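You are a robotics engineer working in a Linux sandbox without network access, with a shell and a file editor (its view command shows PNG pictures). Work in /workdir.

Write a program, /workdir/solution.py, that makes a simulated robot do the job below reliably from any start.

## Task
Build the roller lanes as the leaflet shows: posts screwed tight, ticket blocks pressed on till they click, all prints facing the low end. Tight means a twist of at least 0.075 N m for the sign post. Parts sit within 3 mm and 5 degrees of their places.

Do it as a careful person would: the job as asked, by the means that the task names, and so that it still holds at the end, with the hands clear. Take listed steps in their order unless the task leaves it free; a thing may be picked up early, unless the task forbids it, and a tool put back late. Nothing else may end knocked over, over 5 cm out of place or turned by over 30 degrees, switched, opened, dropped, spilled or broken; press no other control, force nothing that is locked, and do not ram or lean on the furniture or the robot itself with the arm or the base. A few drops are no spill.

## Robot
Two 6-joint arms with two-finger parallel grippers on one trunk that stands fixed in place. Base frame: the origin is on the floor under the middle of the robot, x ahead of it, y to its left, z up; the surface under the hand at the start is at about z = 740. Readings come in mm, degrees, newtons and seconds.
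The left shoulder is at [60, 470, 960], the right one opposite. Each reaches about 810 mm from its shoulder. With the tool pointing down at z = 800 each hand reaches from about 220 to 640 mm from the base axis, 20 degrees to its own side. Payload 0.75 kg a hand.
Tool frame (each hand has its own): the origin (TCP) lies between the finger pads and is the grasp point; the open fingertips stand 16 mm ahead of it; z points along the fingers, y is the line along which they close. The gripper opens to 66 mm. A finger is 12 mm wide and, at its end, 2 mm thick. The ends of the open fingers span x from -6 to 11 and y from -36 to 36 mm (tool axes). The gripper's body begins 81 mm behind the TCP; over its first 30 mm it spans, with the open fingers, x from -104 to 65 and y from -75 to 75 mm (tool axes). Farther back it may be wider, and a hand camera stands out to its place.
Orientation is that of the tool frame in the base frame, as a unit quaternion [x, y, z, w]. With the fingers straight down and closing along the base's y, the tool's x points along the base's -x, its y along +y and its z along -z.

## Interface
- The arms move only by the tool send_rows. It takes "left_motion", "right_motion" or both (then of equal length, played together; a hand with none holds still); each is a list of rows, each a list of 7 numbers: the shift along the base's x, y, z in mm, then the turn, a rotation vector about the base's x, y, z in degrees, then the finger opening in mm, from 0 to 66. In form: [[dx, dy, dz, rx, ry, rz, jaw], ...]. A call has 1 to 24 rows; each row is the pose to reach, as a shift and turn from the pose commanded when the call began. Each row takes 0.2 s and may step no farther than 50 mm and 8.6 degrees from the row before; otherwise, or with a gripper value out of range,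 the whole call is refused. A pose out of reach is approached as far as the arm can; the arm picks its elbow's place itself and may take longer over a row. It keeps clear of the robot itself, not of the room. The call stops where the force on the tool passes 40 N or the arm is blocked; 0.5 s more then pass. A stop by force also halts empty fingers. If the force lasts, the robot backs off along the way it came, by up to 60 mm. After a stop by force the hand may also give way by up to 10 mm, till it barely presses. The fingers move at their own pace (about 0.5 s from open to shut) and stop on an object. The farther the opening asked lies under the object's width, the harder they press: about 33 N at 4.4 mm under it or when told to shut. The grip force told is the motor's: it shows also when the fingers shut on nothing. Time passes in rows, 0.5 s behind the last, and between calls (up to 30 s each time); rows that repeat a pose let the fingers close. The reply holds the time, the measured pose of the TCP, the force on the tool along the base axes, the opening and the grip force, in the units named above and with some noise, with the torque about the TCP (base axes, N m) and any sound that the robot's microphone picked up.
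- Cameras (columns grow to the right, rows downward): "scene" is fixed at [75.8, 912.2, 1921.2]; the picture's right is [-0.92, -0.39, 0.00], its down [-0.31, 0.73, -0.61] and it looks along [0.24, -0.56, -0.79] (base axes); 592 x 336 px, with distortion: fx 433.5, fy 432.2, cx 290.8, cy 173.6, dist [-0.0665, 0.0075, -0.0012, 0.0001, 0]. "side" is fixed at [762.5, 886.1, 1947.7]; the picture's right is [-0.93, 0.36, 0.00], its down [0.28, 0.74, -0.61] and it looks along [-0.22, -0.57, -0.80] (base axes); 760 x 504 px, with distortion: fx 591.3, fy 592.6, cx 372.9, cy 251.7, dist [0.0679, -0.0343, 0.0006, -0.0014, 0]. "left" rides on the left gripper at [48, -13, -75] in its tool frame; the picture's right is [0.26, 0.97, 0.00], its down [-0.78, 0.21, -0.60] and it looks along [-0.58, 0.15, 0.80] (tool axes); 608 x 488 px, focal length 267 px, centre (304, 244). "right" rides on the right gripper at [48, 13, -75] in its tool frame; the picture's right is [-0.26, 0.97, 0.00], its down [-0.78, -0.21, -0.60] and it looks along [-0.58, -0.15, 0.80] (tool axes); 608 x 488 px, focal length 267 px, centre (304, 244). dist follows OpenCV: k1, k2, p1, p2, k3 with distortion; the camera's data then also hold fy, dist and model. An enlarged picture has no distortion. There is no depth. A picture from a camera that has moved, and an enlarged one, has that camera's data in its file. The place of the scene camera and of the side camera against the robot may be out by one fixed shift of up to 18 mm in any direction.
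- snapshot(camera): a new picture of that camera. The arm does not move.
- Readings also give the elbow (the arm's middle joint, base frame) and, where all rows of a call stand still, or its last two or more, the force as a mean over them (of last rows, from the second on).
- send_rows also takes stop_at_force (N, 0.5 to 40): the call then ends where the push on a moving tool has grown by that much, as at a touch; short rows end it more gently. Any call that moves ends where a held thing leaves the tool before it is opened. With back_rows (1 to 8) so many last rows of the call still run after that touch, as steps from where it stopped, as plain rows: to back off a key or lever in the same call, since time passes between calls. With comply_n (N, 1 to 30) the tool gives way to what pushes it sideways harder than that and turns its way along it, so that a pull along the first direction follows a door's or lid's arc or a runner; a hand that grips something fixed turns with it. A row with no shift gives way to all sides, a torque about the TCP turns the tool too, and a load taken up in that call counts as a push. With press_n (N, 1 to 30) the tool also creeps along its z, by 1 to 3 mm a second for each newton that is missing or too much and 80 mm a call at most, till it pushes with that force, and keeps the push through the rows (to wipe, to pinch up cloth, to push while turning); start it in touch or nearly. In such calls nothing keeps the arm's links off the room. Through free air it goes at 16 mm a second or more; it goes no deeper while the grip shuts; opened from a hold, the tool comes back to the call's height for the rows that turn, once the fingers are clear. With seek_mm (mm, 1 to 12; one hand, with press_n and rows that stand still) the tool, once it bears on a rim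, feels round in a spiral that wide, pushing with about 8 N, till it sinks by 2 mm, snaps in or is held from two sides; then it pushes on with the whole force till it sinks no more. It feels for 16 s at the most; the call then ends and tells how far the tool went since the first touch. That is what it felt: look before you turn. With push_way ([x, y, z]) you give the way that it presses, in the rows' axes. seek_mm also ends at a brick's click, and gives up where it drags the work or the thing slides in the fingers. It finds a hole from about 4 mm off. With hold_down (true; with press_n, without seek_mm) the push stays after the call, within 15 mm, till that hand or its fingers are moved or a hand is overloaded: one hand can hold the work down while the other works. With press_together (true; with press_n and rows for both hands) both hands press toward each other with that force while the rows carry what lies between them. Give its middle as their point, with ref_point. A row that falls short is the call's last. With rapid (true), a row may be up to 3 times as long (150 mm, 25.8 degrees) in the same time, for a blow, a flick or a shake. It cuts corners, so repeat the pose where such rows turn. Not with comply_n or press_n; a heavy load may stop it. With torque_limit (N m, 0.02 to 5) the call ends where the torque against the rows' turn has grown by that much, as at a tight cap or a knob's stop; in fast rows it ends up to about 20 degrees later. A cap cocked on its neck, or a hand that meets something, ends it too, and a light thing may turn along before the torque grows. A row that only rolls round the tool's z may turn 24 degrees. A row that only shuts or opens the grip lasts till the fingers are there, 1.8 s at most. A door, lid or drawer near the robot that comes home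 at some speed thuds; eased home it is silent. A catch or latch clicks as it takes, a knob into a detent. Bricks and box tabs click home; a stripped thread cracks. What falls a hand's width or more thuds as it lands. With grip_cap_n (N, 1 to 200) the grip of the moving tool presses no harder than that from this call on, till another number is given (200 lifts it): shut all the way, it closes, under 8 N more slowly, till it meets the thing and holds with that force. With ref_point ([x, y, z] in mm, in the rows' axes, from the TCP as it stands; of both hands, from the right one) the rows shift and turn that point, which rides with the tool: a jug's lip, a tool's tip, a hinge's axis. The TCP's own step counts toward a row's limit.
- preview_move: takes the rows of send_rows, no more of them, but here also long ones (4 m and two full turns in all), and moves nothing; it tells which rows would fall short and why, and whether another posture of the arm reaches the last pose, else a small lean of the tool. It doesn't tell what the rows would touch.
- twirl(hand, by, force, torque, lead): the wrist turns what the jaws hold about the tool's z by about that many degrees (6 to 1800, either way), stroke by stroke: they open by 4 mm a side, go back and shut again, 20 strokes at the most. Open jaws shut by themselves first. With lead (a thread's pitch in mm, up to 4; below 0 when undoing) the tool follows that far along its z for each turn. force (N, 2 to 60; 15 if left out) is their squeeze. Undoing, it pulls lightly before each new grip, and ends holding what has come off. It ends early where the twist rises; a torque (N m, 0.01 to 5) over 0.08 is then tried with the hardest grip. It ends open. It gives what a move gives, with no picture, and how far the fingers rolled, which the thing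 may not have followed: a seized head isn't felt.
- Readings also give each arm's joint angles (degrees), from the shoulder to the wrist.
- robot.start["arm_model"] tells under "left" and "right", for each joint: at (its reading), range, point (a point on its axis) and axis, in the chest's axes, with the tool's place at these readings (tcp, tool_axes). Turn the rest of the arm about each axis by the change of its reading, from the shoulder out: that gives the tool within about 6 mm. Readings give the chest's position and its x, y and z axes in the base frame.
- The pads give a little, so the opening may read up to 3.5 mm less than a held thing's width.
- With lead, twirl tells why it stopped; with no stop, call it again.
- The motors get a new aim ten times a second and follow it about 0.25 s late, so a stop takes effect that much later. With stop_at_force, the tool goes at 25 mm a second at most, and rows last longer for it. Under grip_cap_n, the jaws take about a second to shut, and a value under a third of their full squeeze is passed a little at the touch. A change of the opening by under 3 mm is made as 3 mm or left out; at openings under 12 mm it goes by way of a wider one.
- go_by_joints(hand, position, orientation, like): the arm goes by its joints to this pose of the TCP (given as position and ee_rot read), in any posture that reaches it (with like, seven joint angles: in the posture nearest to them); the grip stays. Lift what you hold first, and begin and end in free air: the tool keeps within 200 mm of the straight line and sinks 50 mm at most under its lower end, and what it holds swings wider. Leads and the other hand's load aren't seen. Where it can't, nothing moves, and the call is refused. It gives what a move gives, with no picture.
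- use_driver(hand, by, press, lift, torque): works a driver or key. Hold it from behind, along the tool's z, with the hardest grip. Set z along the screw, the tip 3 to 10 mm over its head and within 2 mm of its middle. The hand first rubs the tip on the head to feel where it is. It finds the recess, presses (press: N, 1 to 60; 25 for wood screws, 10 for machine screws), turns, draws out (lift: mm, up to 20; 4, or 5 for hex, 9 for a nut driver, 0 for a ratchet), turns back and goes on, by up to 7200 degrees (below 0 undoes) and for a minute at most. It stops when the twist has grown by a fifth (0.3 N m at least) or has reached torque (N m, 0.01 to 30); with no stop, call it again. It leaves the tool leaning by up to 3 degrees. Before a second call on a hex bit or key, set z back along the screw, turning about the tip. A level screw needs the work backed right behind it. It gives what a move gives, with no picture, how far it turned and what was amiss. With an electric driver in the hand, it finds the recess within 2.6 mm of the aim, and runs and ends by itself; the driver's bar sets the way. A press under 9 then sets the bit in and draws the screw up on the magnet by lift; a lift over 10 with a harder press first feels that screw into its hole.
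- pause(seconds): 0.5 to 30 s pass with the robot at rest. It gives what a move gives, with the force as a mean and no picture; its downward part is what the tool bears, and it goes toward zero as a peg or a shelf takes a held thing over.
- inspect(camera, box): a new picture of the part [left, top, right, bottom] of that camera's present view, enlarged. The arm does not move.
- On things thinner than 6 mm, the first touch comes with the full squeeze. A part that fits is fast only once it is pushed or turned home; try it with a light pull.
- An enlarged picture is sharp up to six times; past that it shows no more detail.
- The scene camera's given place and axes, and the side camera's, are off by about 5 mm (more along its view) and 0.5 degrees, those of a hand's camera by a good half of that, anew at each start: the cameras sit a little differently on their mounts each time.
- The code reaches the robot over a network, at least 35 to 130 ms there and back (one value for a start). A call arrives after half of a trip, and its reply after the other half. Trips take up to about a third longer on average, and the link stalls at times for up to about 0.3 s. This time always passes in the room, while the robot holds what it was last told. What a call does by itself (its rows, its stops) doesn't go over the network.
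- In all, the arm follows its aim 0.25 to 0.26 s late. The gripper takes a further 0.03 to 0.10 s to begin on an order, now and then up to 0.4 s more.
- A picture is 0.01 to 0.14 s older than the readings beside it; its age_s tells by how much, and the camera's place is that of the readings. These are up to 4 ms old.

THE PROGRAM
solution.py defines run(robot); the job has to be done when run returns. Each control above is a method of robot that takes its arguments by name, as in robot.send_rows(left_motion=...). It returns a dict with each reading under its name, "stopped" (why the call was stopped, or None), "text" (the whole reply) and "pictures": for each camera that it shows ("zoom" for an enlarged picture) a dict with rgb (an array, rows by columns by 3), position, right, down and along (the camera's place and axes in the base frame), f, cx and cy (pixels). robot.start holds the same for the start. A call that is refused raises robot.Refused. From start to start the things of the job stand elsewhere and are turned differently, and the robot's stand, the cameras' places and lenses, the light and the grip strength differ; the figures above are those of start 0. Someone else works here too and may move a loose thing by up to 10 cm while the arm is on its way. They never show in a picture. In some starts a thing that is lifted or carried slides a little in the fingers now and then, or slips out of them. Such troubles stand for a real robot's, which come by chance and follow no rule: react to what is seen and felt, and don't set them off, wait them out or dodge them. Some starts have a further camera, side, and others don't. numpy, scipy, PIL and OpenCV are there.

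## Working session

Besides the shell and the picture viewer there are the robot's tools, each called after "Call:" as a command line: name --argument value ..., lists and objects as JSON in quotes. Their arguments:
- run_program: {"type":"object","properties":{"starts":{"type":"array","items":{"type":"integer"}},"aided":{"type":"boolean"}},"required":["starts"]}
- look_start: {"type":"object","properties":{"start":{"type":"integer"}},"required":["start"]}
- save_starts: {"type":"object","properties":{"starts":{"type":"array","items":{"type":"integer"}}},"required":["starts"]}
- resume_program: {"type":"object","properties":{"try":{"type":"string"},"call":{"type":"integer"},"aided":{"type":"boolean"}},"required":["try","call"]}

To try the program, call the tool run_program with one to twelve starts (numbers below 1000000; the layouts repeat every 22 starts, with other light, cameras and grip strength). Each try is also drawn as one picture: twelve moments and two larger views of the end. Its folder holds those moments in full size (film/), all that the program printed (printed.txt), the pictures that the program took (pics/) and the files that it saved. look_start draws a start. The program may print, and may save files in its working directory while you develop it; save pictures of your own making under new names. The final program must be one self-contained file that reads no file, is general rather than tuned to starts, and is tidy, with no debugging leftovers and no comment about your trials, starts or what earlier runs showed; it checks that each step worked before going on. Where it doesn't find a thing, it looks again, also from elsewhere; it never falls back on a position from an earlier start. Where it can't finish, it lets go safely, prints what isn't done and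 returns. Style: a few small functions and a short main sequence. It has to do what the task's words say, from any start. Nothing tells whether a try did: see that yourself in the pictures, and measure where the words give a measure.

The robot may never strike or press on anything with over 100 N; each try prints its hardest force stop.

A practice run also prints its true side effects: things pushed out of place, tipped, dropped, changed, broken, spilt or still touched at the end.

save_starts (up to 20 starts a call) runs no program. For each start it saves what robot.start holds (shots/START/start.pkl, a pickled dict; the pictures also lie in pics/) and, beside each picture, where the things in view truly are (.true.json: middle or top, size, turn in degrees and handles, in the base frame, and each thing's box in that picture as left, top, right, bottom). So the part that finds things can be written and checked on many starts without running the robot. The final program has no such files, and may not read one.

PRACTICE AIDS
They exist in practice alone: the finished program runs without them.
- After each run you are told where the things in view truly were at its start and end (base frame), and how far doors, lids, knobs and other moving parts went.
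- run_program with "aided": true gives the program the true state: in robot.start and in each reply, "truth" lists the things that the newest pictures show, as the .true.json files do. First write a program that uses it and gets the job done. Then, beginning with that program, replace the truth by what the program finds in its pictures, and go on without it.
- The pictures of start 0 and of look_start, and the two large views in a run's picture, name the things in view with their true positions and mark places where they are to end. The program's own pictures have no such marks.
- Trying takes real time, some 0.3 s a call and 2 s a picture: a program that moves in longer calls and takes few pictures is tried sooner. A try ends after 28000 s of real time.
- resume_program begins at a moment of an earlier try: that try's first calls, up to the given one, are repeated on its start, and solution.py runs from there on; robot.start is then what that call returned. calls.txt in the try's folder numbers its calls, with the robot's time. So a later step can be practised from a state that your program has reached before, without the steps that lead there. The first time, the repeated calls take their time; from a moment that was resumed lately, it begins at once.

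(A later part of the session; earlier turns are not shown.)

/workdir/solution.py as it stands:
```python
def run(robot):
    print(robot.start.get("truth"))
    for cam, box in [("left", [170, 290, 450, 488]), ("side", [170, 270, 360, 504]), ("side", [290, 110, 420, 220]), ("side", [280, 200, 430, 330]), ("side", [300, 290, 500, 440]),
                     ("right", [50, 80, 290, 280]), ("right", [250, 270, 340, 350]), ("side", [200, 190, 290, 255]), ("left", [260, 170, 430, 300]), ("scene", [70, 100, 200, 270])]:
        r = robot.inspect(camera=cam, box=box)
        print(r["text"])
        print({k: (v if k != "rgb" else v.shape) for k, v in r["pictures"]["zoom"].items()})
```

Call:
run_program --starts '[0]' --aided true

```text
start 0: the program ran to its end; ended at 1 s after 10 calls; force stops 0; side effects: none; picture: runs/003_start0/film.png
truly, at the start (base frame, mm): lane deck middle [496.0, 57.0, 756.0], turned 3.0 degrees; side rail middle [378.0, -150.0, 778.0], turned -82.0 degrees; side rail middle [384.0, -200.0, 778.0], turned -82.0 degrees; side rail middle [391.0, -249.0, 778.0], turned -82.0 degrees; roller middle [449.0, 361.0, 758.0], turned 100.0 degrees; roller middle [371.0, 379.0, 757.0], turned -94.0 degrees; roller middle [292.0, 271.0, 754.0], turned -159.0 degrees; roller middle [558.0, 278.0, 751.0], turned -99.0 degrees; roller middle [315.0, 132.0, 751.0], turned 27.0 degrees; roller middle [303.0, 34.0, 751.0], turned -51.0 degrees; roller middle [485.0, 506.0, 751.0], turned 159.0 degrees; roller middle [498.0, 278.0, 757.0], turned -90.0 degrees; front stop middle [318.0, -345.0, 774.0], turned -82.0 degrees; front stop middle [368.0, -338.0, 774.0], turned -82.0 degrees; header sign middle [720.0, -166.0,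 765.0], turned 127.0 degrees; sign post middle [439.0, -304.0, 815.0], turned -82.0 degrees
truly, at the end (base frame, mm): lane deck middle [496.0, 57.0, 756.0], turned 3.0 degrees; side rail middle [378.0, -150.0, 778.0], turned -82.0 degrees; side rail middle [384.0, -200.0, 778.0], turned -82.0 degrees; side rail middle [391.0, -249.0, 778.0], turned -82.0 degrees; roller middle [449.0, 361.0, 758.0], turned 100.0 degrees; roller middle [371.0, 379.0, 757.0], turned -94.0 degrees; roller middle [292.0, 271.0, 754.0], turned -159.0 degrees; roller middle [558.0, 278.0, 751.0], turned -99.0 degrees; roller middle [315.0, 132.0, 751.0], turned 27.0 degrees; roller middle [303.0, 34.0, 751.0], turned -51.0 degrees; roller middle [485.0, 506.0, 751.0], turned 159.0 degrees; roller middle [498.0, 278.0, 757.0], turned -90.0 degrees; front stop middle [318.0, -345.0, 774.0], turned -82.0 degrees; front stop middle [368.0, -338.0, 774.0], turned -82.0 degrees; header sign middle [720.0, -166.0, 765.0], turned 127.0 degrees; sign post middle [439.0, -304.0, 815.0], turned -82.0 degrees
, 'f': 1292.9, 'cx': 613.6, 'cy': -39.6, 'age_s': 0.073, 'rgb': (505, 760, 3)}
4.62 times; it has an f, cx and cy of its own
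{'position': array([ 762.5,  886.1, 1947.7]), 'right': array([-0.9343,  0.3566,  0.    ]), 'down': array([ 0.2836,  0.7431, -0.6061]), 'along': array([-0.2161, -0.5663, -0.7954]), 'f': 2729.5, 'cx': 462.2, 'cy': 650.2, 'age_s': 0.073, 'rgb': (505, 760, 3)}
3.89 times; it has an f, cx and cy of its own
{'position': array([ 762.5,  886.1, 1947.7]), 'right': array([-0.9343,  0.3566,  0.    ]), 'down': array([ 0.2836,  0.7431, -0.6061]), 'along': array([-0.2161, -0.5663, -0.7954]), 'f': 2301.8, 'cx': 449.1, 'cy': 200.7, 'age_s': 0.096, 'rgb': (505, 760, 3)}
3.40 times; it has an f, cx and cy of its own
{'position': array([ 762.5,  886.1, 1947.7]), 'right': array([-0.9343,  0.3566,  0.    ]), 'down': array([ 0.2836,  0.7431, -0.6061]), 'along': array([-0.2161, -0.5663, -0.7954]), 'f': 2009.3, 'cx': 288.1, 'cy': -129.4, 'age_s': 0.073, 'rgb': (505, 760, 3)}
2.44 times; it has an f, cx and cy of its own
{'position': array([ 241.2,  -26.3, 1126.8]), 'right': array([ 0.255 ,  0.9668, -0.0147]), 'down': array([ 0.7793, -0.1965,  0.595 ]), 'along': array([ 0.5724, -0.1632, -0.8036]), 'f': 650.5, 'cx': 631.0, 'cy': 400.2, 'age_s': 0.072, 'rgb': (488, 608, 3)}
6.10 times; it has an f, cx and cy of its own
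{'position': array([ 241.2,  -26.3, 1126.8]), 'right': array([ 0.255 ,  0.9668, -0.0147]), 'down': array([ 0.7793, -0.1965,  0.595 ]), 'along': array([ 0.5724, -0.1632, -0.8036]), 'f': 1626.2, 'cx': 358.9, 'cy': -158.6, 'age_s': 0.072, 'rgb': (488, 608, 3)}
7.80 times; it has an f, cx and cy of its own
{'position': array([ 762.5,  886.1, 1947.7]), 'right': array([-0.9343,  0.3566,  0.    ]), 'down': array([ 0.2836,  0.7431, -0.6061]), 'along': array([-0.2161, -0.5663, -0.7954]), 'f': 4612.1, 'cx': 1372.1, 'cy': 478.9, 'age_s': 0.095, 'rgb': (505, 760, 3)}
3.58 times; it has an f, cx and cy of its own
{'position': array([ 311.8,  202.1, 1063.9]), 'right': array([-0.255 ,  0.9669,  0.0107]), 'down': array([0.7802, 0.1992, 0.593 ]), 'along': array([ 0.5712,  0.1597, -0.8052]), 'f': 953.5, 'cx': 157.4, 'cy': 276.2, 'age_s': 0.085, 'rgb': (488, 608, 3)}
1.92 times; it has an f, cx and cy of its own
{'position': array([  75.8,  912.2, 1921.2]), 'right': array([-0.9225, -0.3861,  0.    ]), 'down': array([-0.306 ,  0.7312, -0.6097]), 'along': array([ 0.2354, -0.5624, -0.7927]), 'f': 833.5, 'cx': 600.3, 'cy': 144.3, 'age_s': 0.069, 'rgb': (335, 592, 3)}
```

```bash
cd /workdir; ls -R runs/003_start0; head -c 3500 runs/003_start0/printed.txt; cat runs/003_start0/calls.txt
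```

```text
runs/003_start0:
calls.txt
film
film.png
pics
printed.txt
solution.py

runs/003_start0/film:
00_0s.png
01_0s.png
02_0s.png
03_0s.png
04_0s.png
05_0s.png
06_1s.png
07_1s.png
08_1s.png
09_1s.png
10_1s.png
11_1s.png

runs/003_start0/pics:
000_left.json
000_left.png
000_right.json
000_right.png
000_scene.json
000_scene.png
000_side.json
000_side.png
001_zoom.json
001_zoom.png
002_zoom.json
002_zoom.png
003_zoom.json
003_zoom.png
004_zoom.json
004_zoom.png
005_zoom.json
005_zoom.png
006_zoom.json
006_zoom.png
007_zoom.json
007_zoom.png
008_zoom.json
008_zoom.png
009_zoom.json
009_zoom.png
010_zoom.json
010_zoom.png
[{'name': 'lane deck', 'centre': [496.0, 57.0, 756.0], 'size': [224.0, 280.0, 32.0], 'yaw': 3.0, 'tilt': 0, 'foot_top_z': [740.0, 772.0]}, {'name': 'side rail', 'centre': [378.0, -150.0, 778.0], 'size': [16.0, 210.0, 67.0], 'yaw': -82.0, 'tilt': 0, 'foot_top_z': [745.0, 812.0]}, {'name': 'side rail', 'centre': [384.0, -200.0, 778.0], 'size': [16.0, 210.0, 67.0], 'yaw': -82.0, 'tilt': 0, 'foot_top_z': [745.0, 812.0]}, {'name': 'side rail', 'centre': [391.0, -249.0, 778.0], 'size': [16.0, 210.0, 67.0], 'yaw': -82.0, 'tilt': 0, 'foot_top_z': [745.0, 812.0]}, {'name': 'roller', 'centre': [449.0, 361.0, 758.0], 'size': [92.0, 22.0, 22.0], 'yaw': 100.0, 'tilt': 9, 'foot_top_z': [744.0, 772.0]}, {'name': 'roller', 'centre': [371.0, 379.0, 757.0], 'size': [92.0, 22.0, 22.0], 'yaw': -94.0, 'tilt': 22, 'foot_top_z': [743.0, 771.0]}, {'name': 'roller', 'centre': [292.0, 271.0, 754.0], 'size': [92.0, 22.0, 22.0], 'yaw': -159.0, 'tilt': 6, 'foot_top_z': [739.0, 769.0]}, {'name': 'roller', 'centre': [558.0, 278.0, 751.0], 'size': [92.0, 22.0, 22.0], 'yaw': -99.0, 'tilt': 0, 'foot_top_z': [740.0, 762.0]}, {'name': 'roller', 'centre': [315.0, 132.0, 751.0], 'size': [92.0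, 22.0, 22.0], 'yaw': 27.0, 'tilt': 0, 'foot_top_z': [740.0, 762.0]}, {'name': 'roller', 'centre': [303.0, 34.0, 751.0], 'size': [92.0, 22.0, 22.0], 'yaw': -51.0, 'tilt': 0, 'foot_top_z': [740.0, 762.0]}, {'name': 'roller', 'centre': [485.0, 506.0, 751.0], 'size': [92.0, 22.0, 22.0], 'yaw': 159.0, 'tilt': 0, 'foot_top_z': [740.0, 762.0]}, {'name': 'roller', 'centre': [498.0, 278.0, 757.0], 'size': [92.0, 22.0, 22.0], 'yaw': -90.0, 'tilt': 0, 'foot_top_z': [746.0, 768.0]}, {'name': 'front stop', 'centre': [318.0, -345.0, 774.0], 'size': [92.0, 9.0, 60.0], 'yaw': -82.0, 'tilt': 0, 'foot_top_z': [744.0, 804.0]}, {'name': 'front stop', 'centre': [368.0, -338.0, 774.0], 'size': [92.0, 9.0, 60.0], 'yaw': -82.0, 'tilt': 0, 'foot_top_z': [744.0, 804.0]}, {'name': 'header sign', 'centre': [720.0, -166.0, 765.0], 'size': [190.0, 24.0, 50.0], 'yaw': 127.0, 'tilt': 0, 'foot_top_z': [740.0, 790.0]}, {'name': 'sign post', 'centre': [439.0, -304.0, 815.0], 'size': [15.0, 15.0, 119.0], 'yaw': -82.0, 'tilt': 0, 'foot_top_z': [756.0, 875.0]}]
2.17 times; it has an f, cx and cy of its own
{'position': array([ 311.8,  202. , 1063.9]), 'right': array([-0.255 ,  0.9669,  0.0107]), 'down': array([0.7802, 0.1992, 0.593 ]), 'along': array([ 0.5712,  0.1597, -0.8052]), 'f': 578.9, 'cx': 291.0, 'cy': -41.8, 'age_s': 0.064, 'rgb': (488, 608, 3)}
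2.19 times; it has an f, cx and cy of its own
{'position': array([ 762.5,  886.1, 1947.7]), 'right': array([-0.9343,  0.3566,  0.    ]), 'down': array([ 0.2836,  0.7431, -0.6061]), 'along': array([-0.2161, -0.5663, -0.7954]), 'f': 1292.9, 'cx': 613.6, 'cy': -39.6, 'age_s': 0.073, 'rgb': (505, 760, 3)}
4.62 times; it has an f, cx and cy of its own
{'position': array([ 762.5,  886.1, 1947.7]), 'right': array([-0.9343,  0.3566,  0.    ]), 'down': array([ 0.2836,  0.7431, -0.6061]), 'along': array([-0.2161, -0.5663, -0.7954]), 'f': 2729.5, 'cx': 462.2, 'cy': 650.2, 'age_s': 0.073, 'rgb': (505, 760, 3)}
3.89 times; it has an f, cx and cy of its own
{'position': array([ 762.5,  886.1, 1947.7]), 'right': array([-0.9343,  0.3566,  0.    ]), 'down': array([ 0.2836,  0.7431, -0.6061]), 'along': array([-0.2161, -0.5663, -0.7954]), 'f': 2301.8, 'cx': 449.1, 'cy': 200.7, 'age_s': 0.096, 'rgb': (505, 760, 3)}
3.40 times; it has an f, cx and cy of its own
{'position': array([ 762.5,  8861 0.1 s inspect
2 0.2 s inspect
3 0.3 s inspect
4 0.4 s inspect
5 0.5 s inspect
6 0.6 s inspect
7 0.7 s inspect
8 0.8 s inspect
9 0.9 s inspect
10 1.0 s inspect
```

View /workdir/runs/003_start0/pics/001_zoom.png

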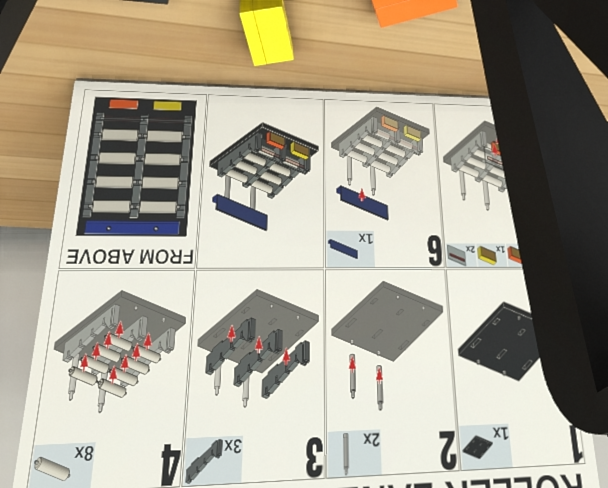

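View /workdir/runs/003_start0/pics/003_zoom.png

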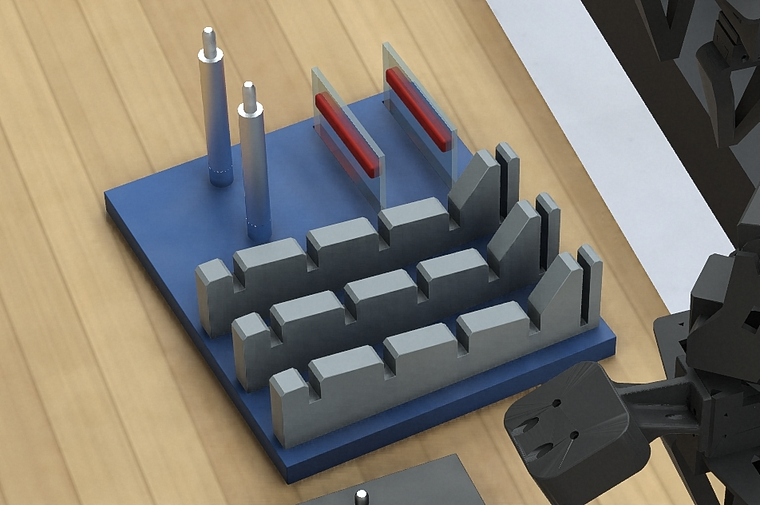

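View /workdir/runs/003_start0/pics/004_zoom.png

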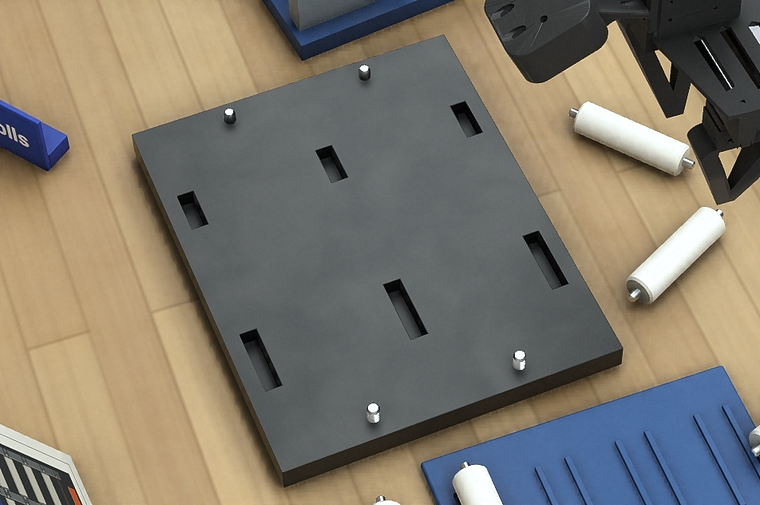

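View /workdir/runs/003_start0/pics/006_zoom.png

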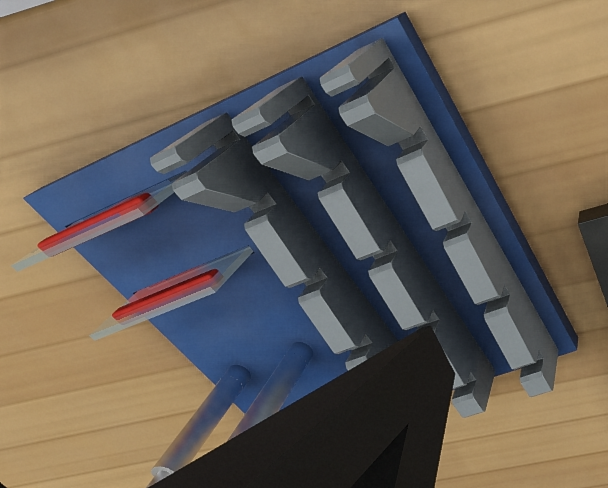

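View /workdir/runs/003_start0/film.png

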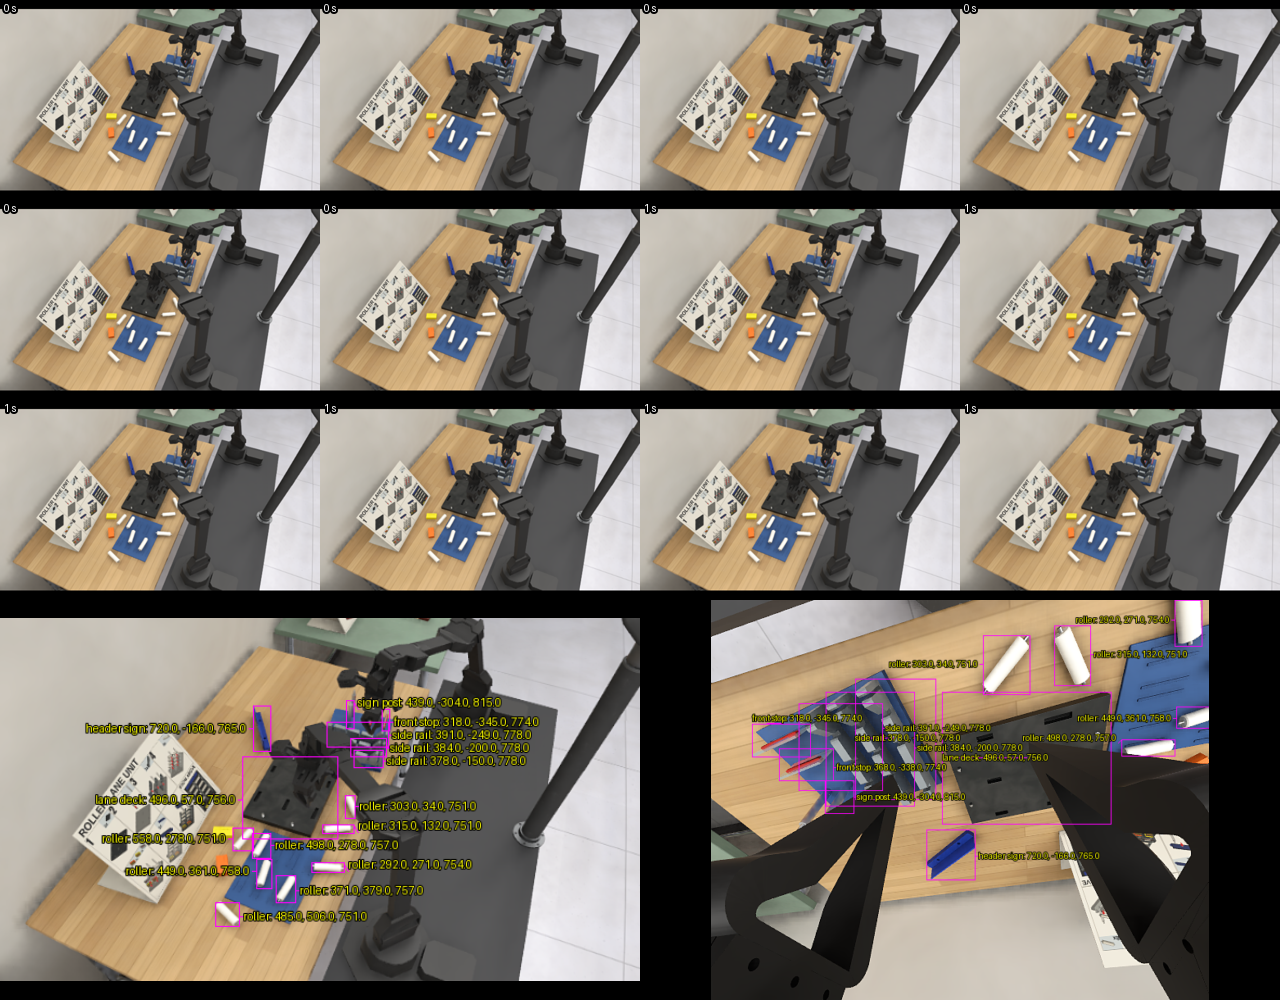

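```bash
cd /workdir; mkdir -p tools tmp; cat > tools/mont.py <<'EOF'
import sys, cv2, numpy as np
def mont(files, out, cols=2, w=760, rot=None):
    ims=[]
    for f in files:
        im=cv2.imread(f) if isinstance(f,str) else f
        if rot: im=cv2.rotate(im,cv2.ROTATE_180)
        h=int(im.shape[0]*w/im.shape[1]); im=cv2.resize(im,(w,h),interpolation=cv2.INTER_AREA if w<im.shape[1] else cv2.INTER_CUBIC)
        if isinstance(f,str): cv2.putText(im,f.split('/')[-1],(4,14),0,0.45,(0,0,255),1)
        ims.append(im)
    H=max(i.shape[0] for i in ims)
    ims=[cv2.copyMakeBorder(i,0,H-i.shape[0],0,0,0) for i in ims]
    while len(ims)%cols: ims.append(np.zeros_like(ims[0]))
    cv2.imwrite(out,np.vstack([np.hstack(ims[i:i+cols]) for i in range(0,len(ims),cols)]))
if __name__=='__main__':
    a=sys.argv[1:]
    mont(a[3:],a[0],int(a[1]),int(a[2]))
EOF
P=runs/003_start0/pics; python3 tools/mont.py tmp/m.png 2 700 $P/002_zoom.png $P/005_zoom.png $P/007_zoom.png $P/008_zoom.png $P/009_zoom.png $P/010_zoom.png
python3 tools/mont.py tmp/m2.png 4 480 $(for i in 2 3 4 5 6 7 8 9 10 11 12 13 14 15 16 17 18 19; do echo shots/$i/pics/000_scene.png; done); for i in $(seq 0 19); do ls shots/$i/pics/*.png | wc -l; done | tr '\n' ' '
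```

```text
4 4 4 4 4 4 4 4 4 4 4 4 4 4 4 4 4 4 4 4 
```

View /workdir/tmp/m.png

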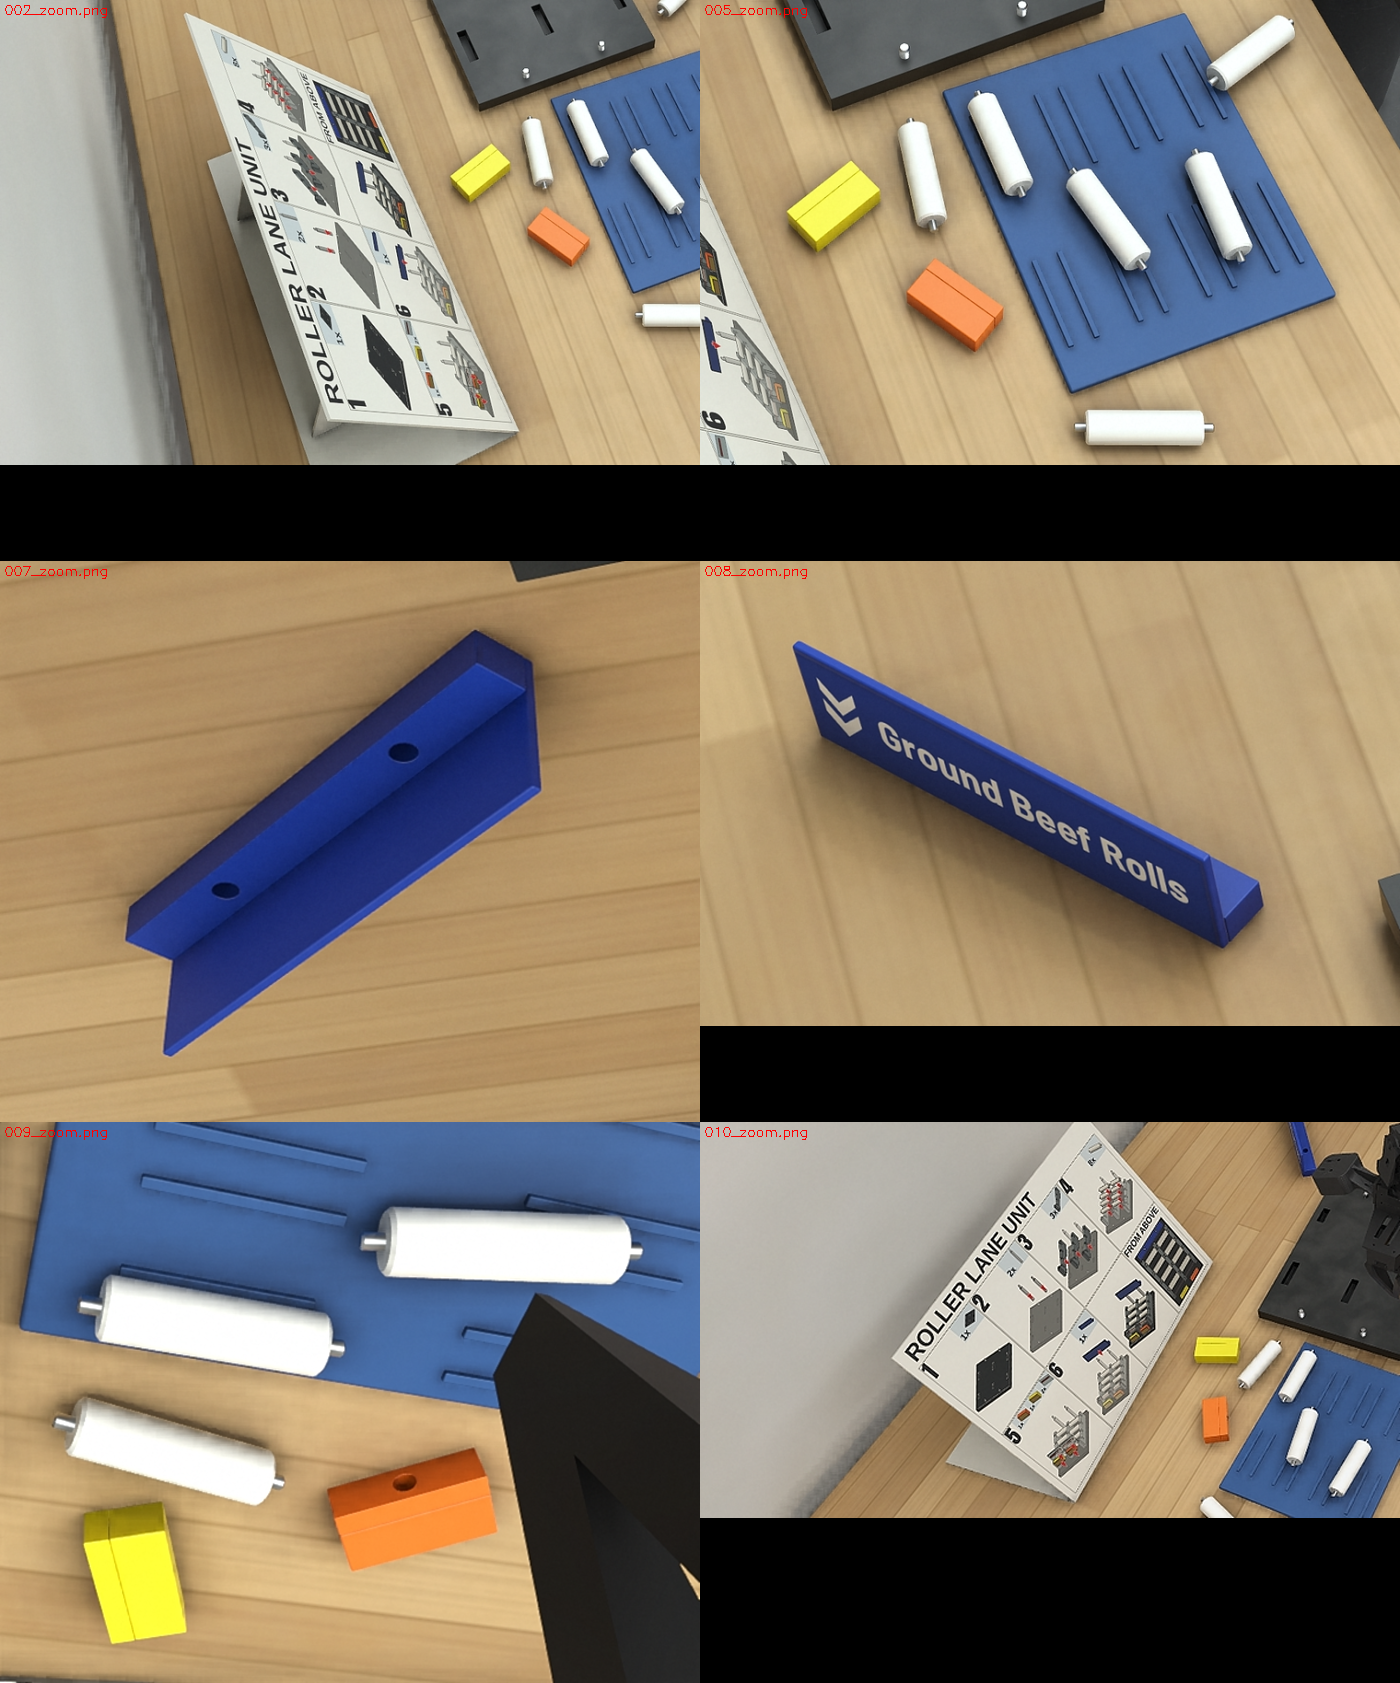

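View /workdir/tmp/m2.png

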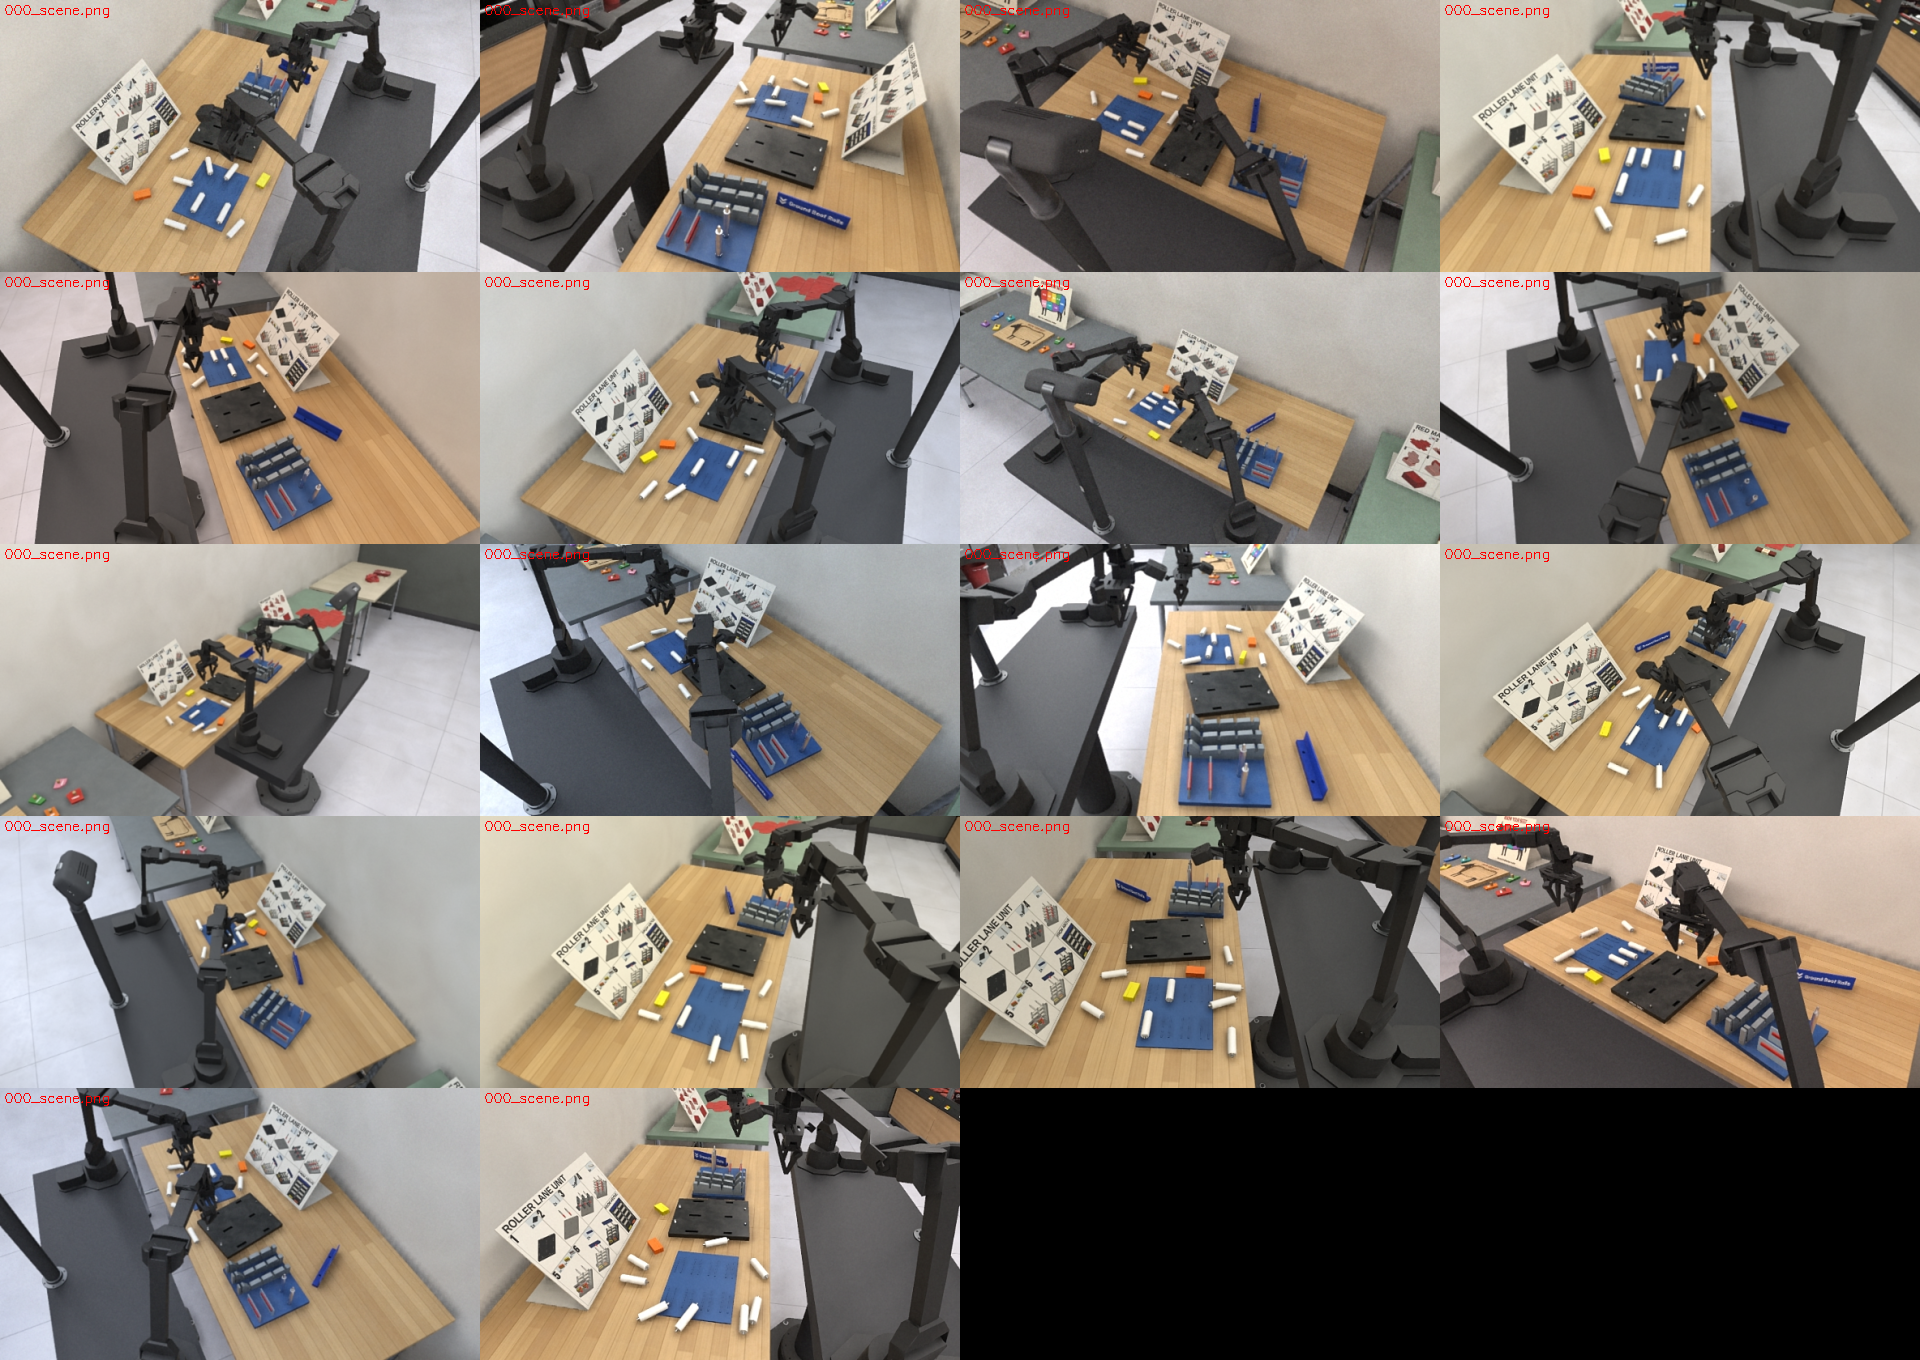

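```bash
cd /workdir; mkdir -p dev; cat > dev/base0.py <<'EOF'
import numpy as np, pickle, os, time
from scipy.spatial.transform import Rotation as Rot
np.set_printoptions(precision=2, suppress=True, linewidth=200)
def rv(v): return Rot.from_rotvec(np.radians(v)).as_matrix()
def lg(R): return np.degrees(Rot.from_matrix(R).as_rotvec())
def down(yaw, lean=0, az=0):
    R = rv([0,0,yaw]) @ np.diag([-1.,1,-1])
    a = np.radians(az)
    return rv(lean*np.array([np.sin(a),-np.cos(a),0])) @ R
LOG=[]
class Arm:
    def __init__(s, robot, side):
        s.robot, s.side = robot, side
        s.read(robot.start); s.cp, s.cR, s.jaw = s.p.copy(), s.R.copy(), 66
    def read(s, r):
        s.r=r; s.p=np.array(r[s.side+'_position']); s.R=Rot.from_quat(r[s.side+'_ee_rot']).as_matrix()
        s.q=np.array(r[s.side+'_joint angles']); s.f=np.array(r[s.side+'_force']); s.w=r[s.side+'_width']
    def go(s, p=None, R=None, jaw=None, step=30, hold=0, **kw):
        p = s.cp if p is None else np.array(p,float); R = s.cR if R is None else R
        jaw = s.jaw if jaw is None else jaw
        dp, dr = p-s.cp, lg(R@s.cR.T)
        n = int(max(1,np.ceil(np.linalg.norm(dp)/step), np.ceil(np.linalg.norm(dr)/8)))
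        k=0
        while k<n:
            m=min(24-hold,n-k)
            rows=[[*map(float,dp*(i+1)/n),*map(float,dr*(i+1)/n),float(jaw)] for i in range(m)]
            if k+m==n: rows+= [rows[-1]]*hold
            t=time.time()
            r=s.robot.send_rows(**{s.side+'_motion':rows},**kw)
            s.cp=s.cp+dp*m/n; s.cR=rv(dr*m/n)@s.cR; k+=m
            s.read(r); s.jaw=jaw
            LOG.append(('move',s.side,s.cp.copy(),s.cR.copy(),{a:b for a,b in r.items() if a!='pictures'}))
            print(s.side,'cmd',s.cp,'err',s.p-s.cp,lg(s.R@s.cR.T),'F',s.f,'w',s.w,'stop',r['stopped'],list(r.get('pictures',{})),'%.1fs'%(time.time()-t))
            if r['stopped']: print(r['text']); break
        return r
    def snap(s, box=None):
        r = s.robot.snapshot(camera=s.side) if box is None else s.robot.inspect(camera=s.side, box=box)
        pic=list(r['pictures'].values())[0]
        LOG.append(('pic',s.side,s.cp.copy(),s.cR.copy(),{a:b for a,b in s.r.items() if a!='pictures'},pic,{a:b for a,b in r.items() if a!='pictures'}))
        return pic
def save(): pickle.dump(LOG,open('log.pkl','wb'))
EOF
cat dev/base0.py > solution.py; cat >> solution.py <<'EOF'
def run(robot):
    print(os.getcwd(), os.listdir('.'), os.path.exists('/workdir/dev'), os.cpu_count())
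    L,R=Arm(robot,'left'),Arm(robot,'right')
    r=R.go([330,-330,1050],down(0))
    print(r['text']); print(r.keys())
    L.go([470,300,1020],down(0,10,0))
    p=L.snap(); print(LOG[-1][-1])
    L.go([470,300,1020],down(0,30,0))
    L.snap()
    for b in ([150,60,460,308],[150,120,310,248],[300,120,460,248],[150,20,310,148],[300,20,460,148]):
        L.snap(b)
    print(robot.preview_move(left_motion=[[300,0,-200,0,0,0,66]])['text'])
    save()
EOF
```

```text
(no output)
```

Call:
run_program --starts '[0]'

```text
start 0: the program ran to its end; ended at 6 s after 11 calls; force stops 0; side effects: none; picture: runs/004_start0/film.png
truly, at the start (base frame, mm): lane deck middle [496.0, 57.0, 756.0], turned 3.0 degrees; side rail middle [378.0, -150.0, 778.0], turned -82.0 degrees; side rail middle [384.0, -200.0, 778.0], turned -82.0 degrees; side rail middle [391.0, -249.0, 778.0], turned -82.0 degrees; roller middle [449.0, 361.0, 758.0], turned 100.0 degrees; roller middle [371.0, 379.0, 757.0], turned -94.0 degrees; roller middle [292.0, 271.0, 754.0], turned -159.0 degrees; roller middle [558.0, 278.0, 751.0], turned -99.0 degrees; roller middle [315.0, 132.0, 751.0], turned 27.0 degrees; roller middle [303.0, 34.0, 751.0], turned -51.0 degrees; roller middle [485.0, 506.0, 751.0], turned 159.0 degrees; roller middle [498.0, 278.0, 757.0], turned -90.0 degrees; front stop middle [318.0, -345.0, 774.0], turned -82.0 degrees; front stop middle [368.0, -338.0, 774.0], turned -82.0 degrees; header sign middle [720.0, -166.0, 765.0], turned 127.0 degrees; sign post middle [439.0, -304.0, 815.0], turned -82.0 degrees
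truly, at the end (base frame, mm): lane deck middle [496.0, 57.0, 756.0], turned 3.0 degrees; side rail middle [378.0, -150.0, 778.0], turned -82.0 degrees; side rail middle [384.0, -200.0, 778.0], turned -82.0 degrees; side rail middle [391.0, -249.0, 778.0], turned -82.0 degrees; roller middle [449.0, 361.0, 758.0], turned 100.0 degrees; roller middle [371.0, 379.0, 757.0], turned -94.0 degrees; roller middle [292.0, 271.0, 754.0], turned -159.0 degrees; roller middle [558.0, 278.0, 751.0], turned -99.0 degrees; roller middle [315.0, 132.0, 751.0], turned 27.0 degrees; roller middle [303.0, 34.0, 751.0], turned -51.0 degrees; roller middle [485.0, 506.0, 751.0], turned 159.0 degrees; roller middle [498.0, 278.0, 757.0], turned -90.0 degrees; front stop middle [318.0, -345.0, 774.0], turned -82.0 degrees; front stop middle [368.0, -338.0, 774.0], turned -82.0 degrees; header sign middle [720.0, -166.0, 765.0], turned 127.0 degrees; sign post middle [439.0, -304.0, 815.0], turned -82.0 degrees
/workdir/runs/004_start0 ['.link', 'solution.py', 'printed.txt', 'pics'] True 2
right cmd [ 330. -330. 1050.] err [0.8 1.8 3.8] [ 0.23  0.46 -0.11] F [6.9 5.  4.1] w 66.0 stop None [] 1.4s
clock: 2.6
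left_position: [359.0, 215.0, 989.5]
left_ee_rot: [0.0, 1.0, 0.004, -0.004]
left_force: [-0.8, -0.5, -1.0]
left_torque: [0.01, 0.04, -0.01]
left_width: 66.0
left_grasp_force: 0.1
left_joint angles: [40.5, 8.1, 0.0, 93.2, 0.0, 79.4, 40.4]
left_elbow: [137.1, 404.1, 1248.9]
right_position: [330.8, -328.2, 1053.8]
right_ee_rot: [0.001, 1.0, 0.002, -0.004]
right_force: [6.9, 5.0, 4.1]
right_torque: [-0.12, 0.15, 0.0]
right_width: 66.0
right_grasp_force: 0.0
right_joint angles: [27.4, -9.9, 0.0, 102.2, 0.4, 88.1, 27.4]
right_elbow: [66.0, -467.0, 1266.0]
right joints allow a turn about the tool's z of: [140.0, -200.0]
chest position: [-0.1, -0.0, 960.0]
chest axes: [[1.0, 0.0, 0.0], [0.0, 1.0, 0.0], [0.0, 0.0, 1.0]]
dict_keys(['stopped', 'text', 'clock', 'left_position', 'left_ee_rot', 'left_force', 'left_torque', 'left_width', 'left_grasp_force', 'left_joint angles', 'left_elbow', 'right_position', 'right_ee_rot', 'right_force', 'right_torque', 'right_width', 'right_grasp_force', 'right_joint angles', 'right_elbow', "right joints allow a turn about the tool's z of", 'chest position', 'chest axes', 'pictures'])
left cmd [ 470.  300. 1020.] err [-3.8 -0.3  2.2] [-0.34  0.48 -0.03] F [-7.9  3.3 -2.2] w 66.0 stop None [] 0.8s
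{'stopped': None, 'text': 'taken', 'taken': ''}
left cmd [ 470.  300. 1020.] err [ 1.9  0.2 -8. ] [0.11 1.4  0.03] F [ 7.6 -3.6  1.6] w 66.0 stop None [] 0.7s
left hand would fall short: row 1 (row 1: joint 2 at its end (1 is at the shoulder); short by 35.0 mm and 0.0 degrees; no clear posture reaches the last pose from here; it does with the tool turned by [0.0, -30.0, 0.0] degrees about the base axes)
```

```bash
cd /workdir; ls runs/004_start0/pics; P=runs/004_start0/pics; python3 -c "
import sys; sys.path.insert(0,'tools')
from mont import mont; import glob
f=sorted(glob.glob('$P/00[1-9]*.png')); print(f)
mont(f[1:],'tmp/m.png',3,608,rot=1)"
```

```text
000_left.json
000_left.png
000_right.json
000_right.png
000_scene.json
000_scene.png
000_side.json
000_side.png
003_left.json
003_left.png
006_left.json
006_left.png
007_zoom.json
007_zoom.png
008_zoom.json
008_zoom.png
009_zoom.json
009_zoom.png
010_zoom.json
010_zoom.png
011_zoom.json
011_zoom.png
['runs/004_start0/pics/003_left.png', 'runs/004_start0/pics/006_left.png', 'runs/004_start0/pics/007_zoom.png', 'runs/004_start0/pics/008_zoom.png', 'runs/004_start0/pics/009_zoom.png']
```

View /workdir/tmp/m.png

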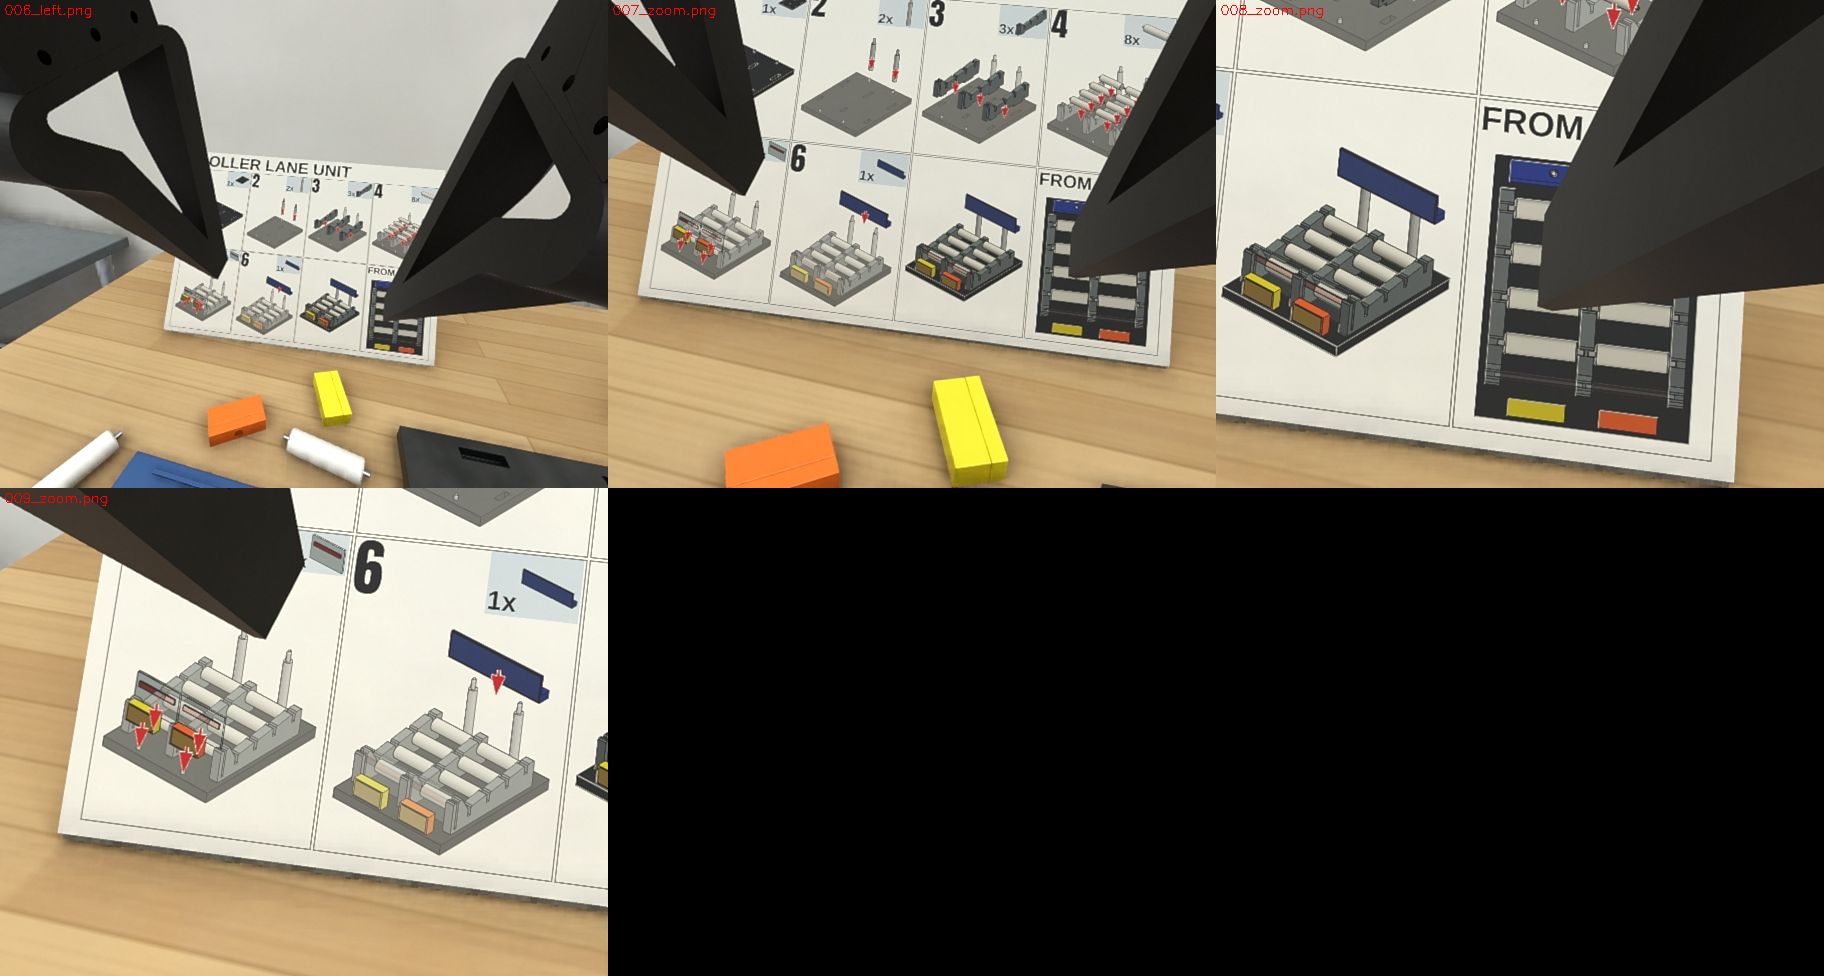

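```bash
cd /workdir; python3 -c "
import sys; sys.path.insert(0,'tools')
from mont import mont; import glob,cv2
ims=[]
for s in range(20):
    im=cv2.imread(f'shots/{s}/pics/000_left.png')[60:440,110:520]
    im=cv2.rotate(im,cv2.ROTATE_180); cv2.putText(im,str(s),(5,25),0,0.8,(0,0,255),2); ims.append(im)
mont(ims,'tmp/m.png',5,400)"
```

```text
(no output)
```

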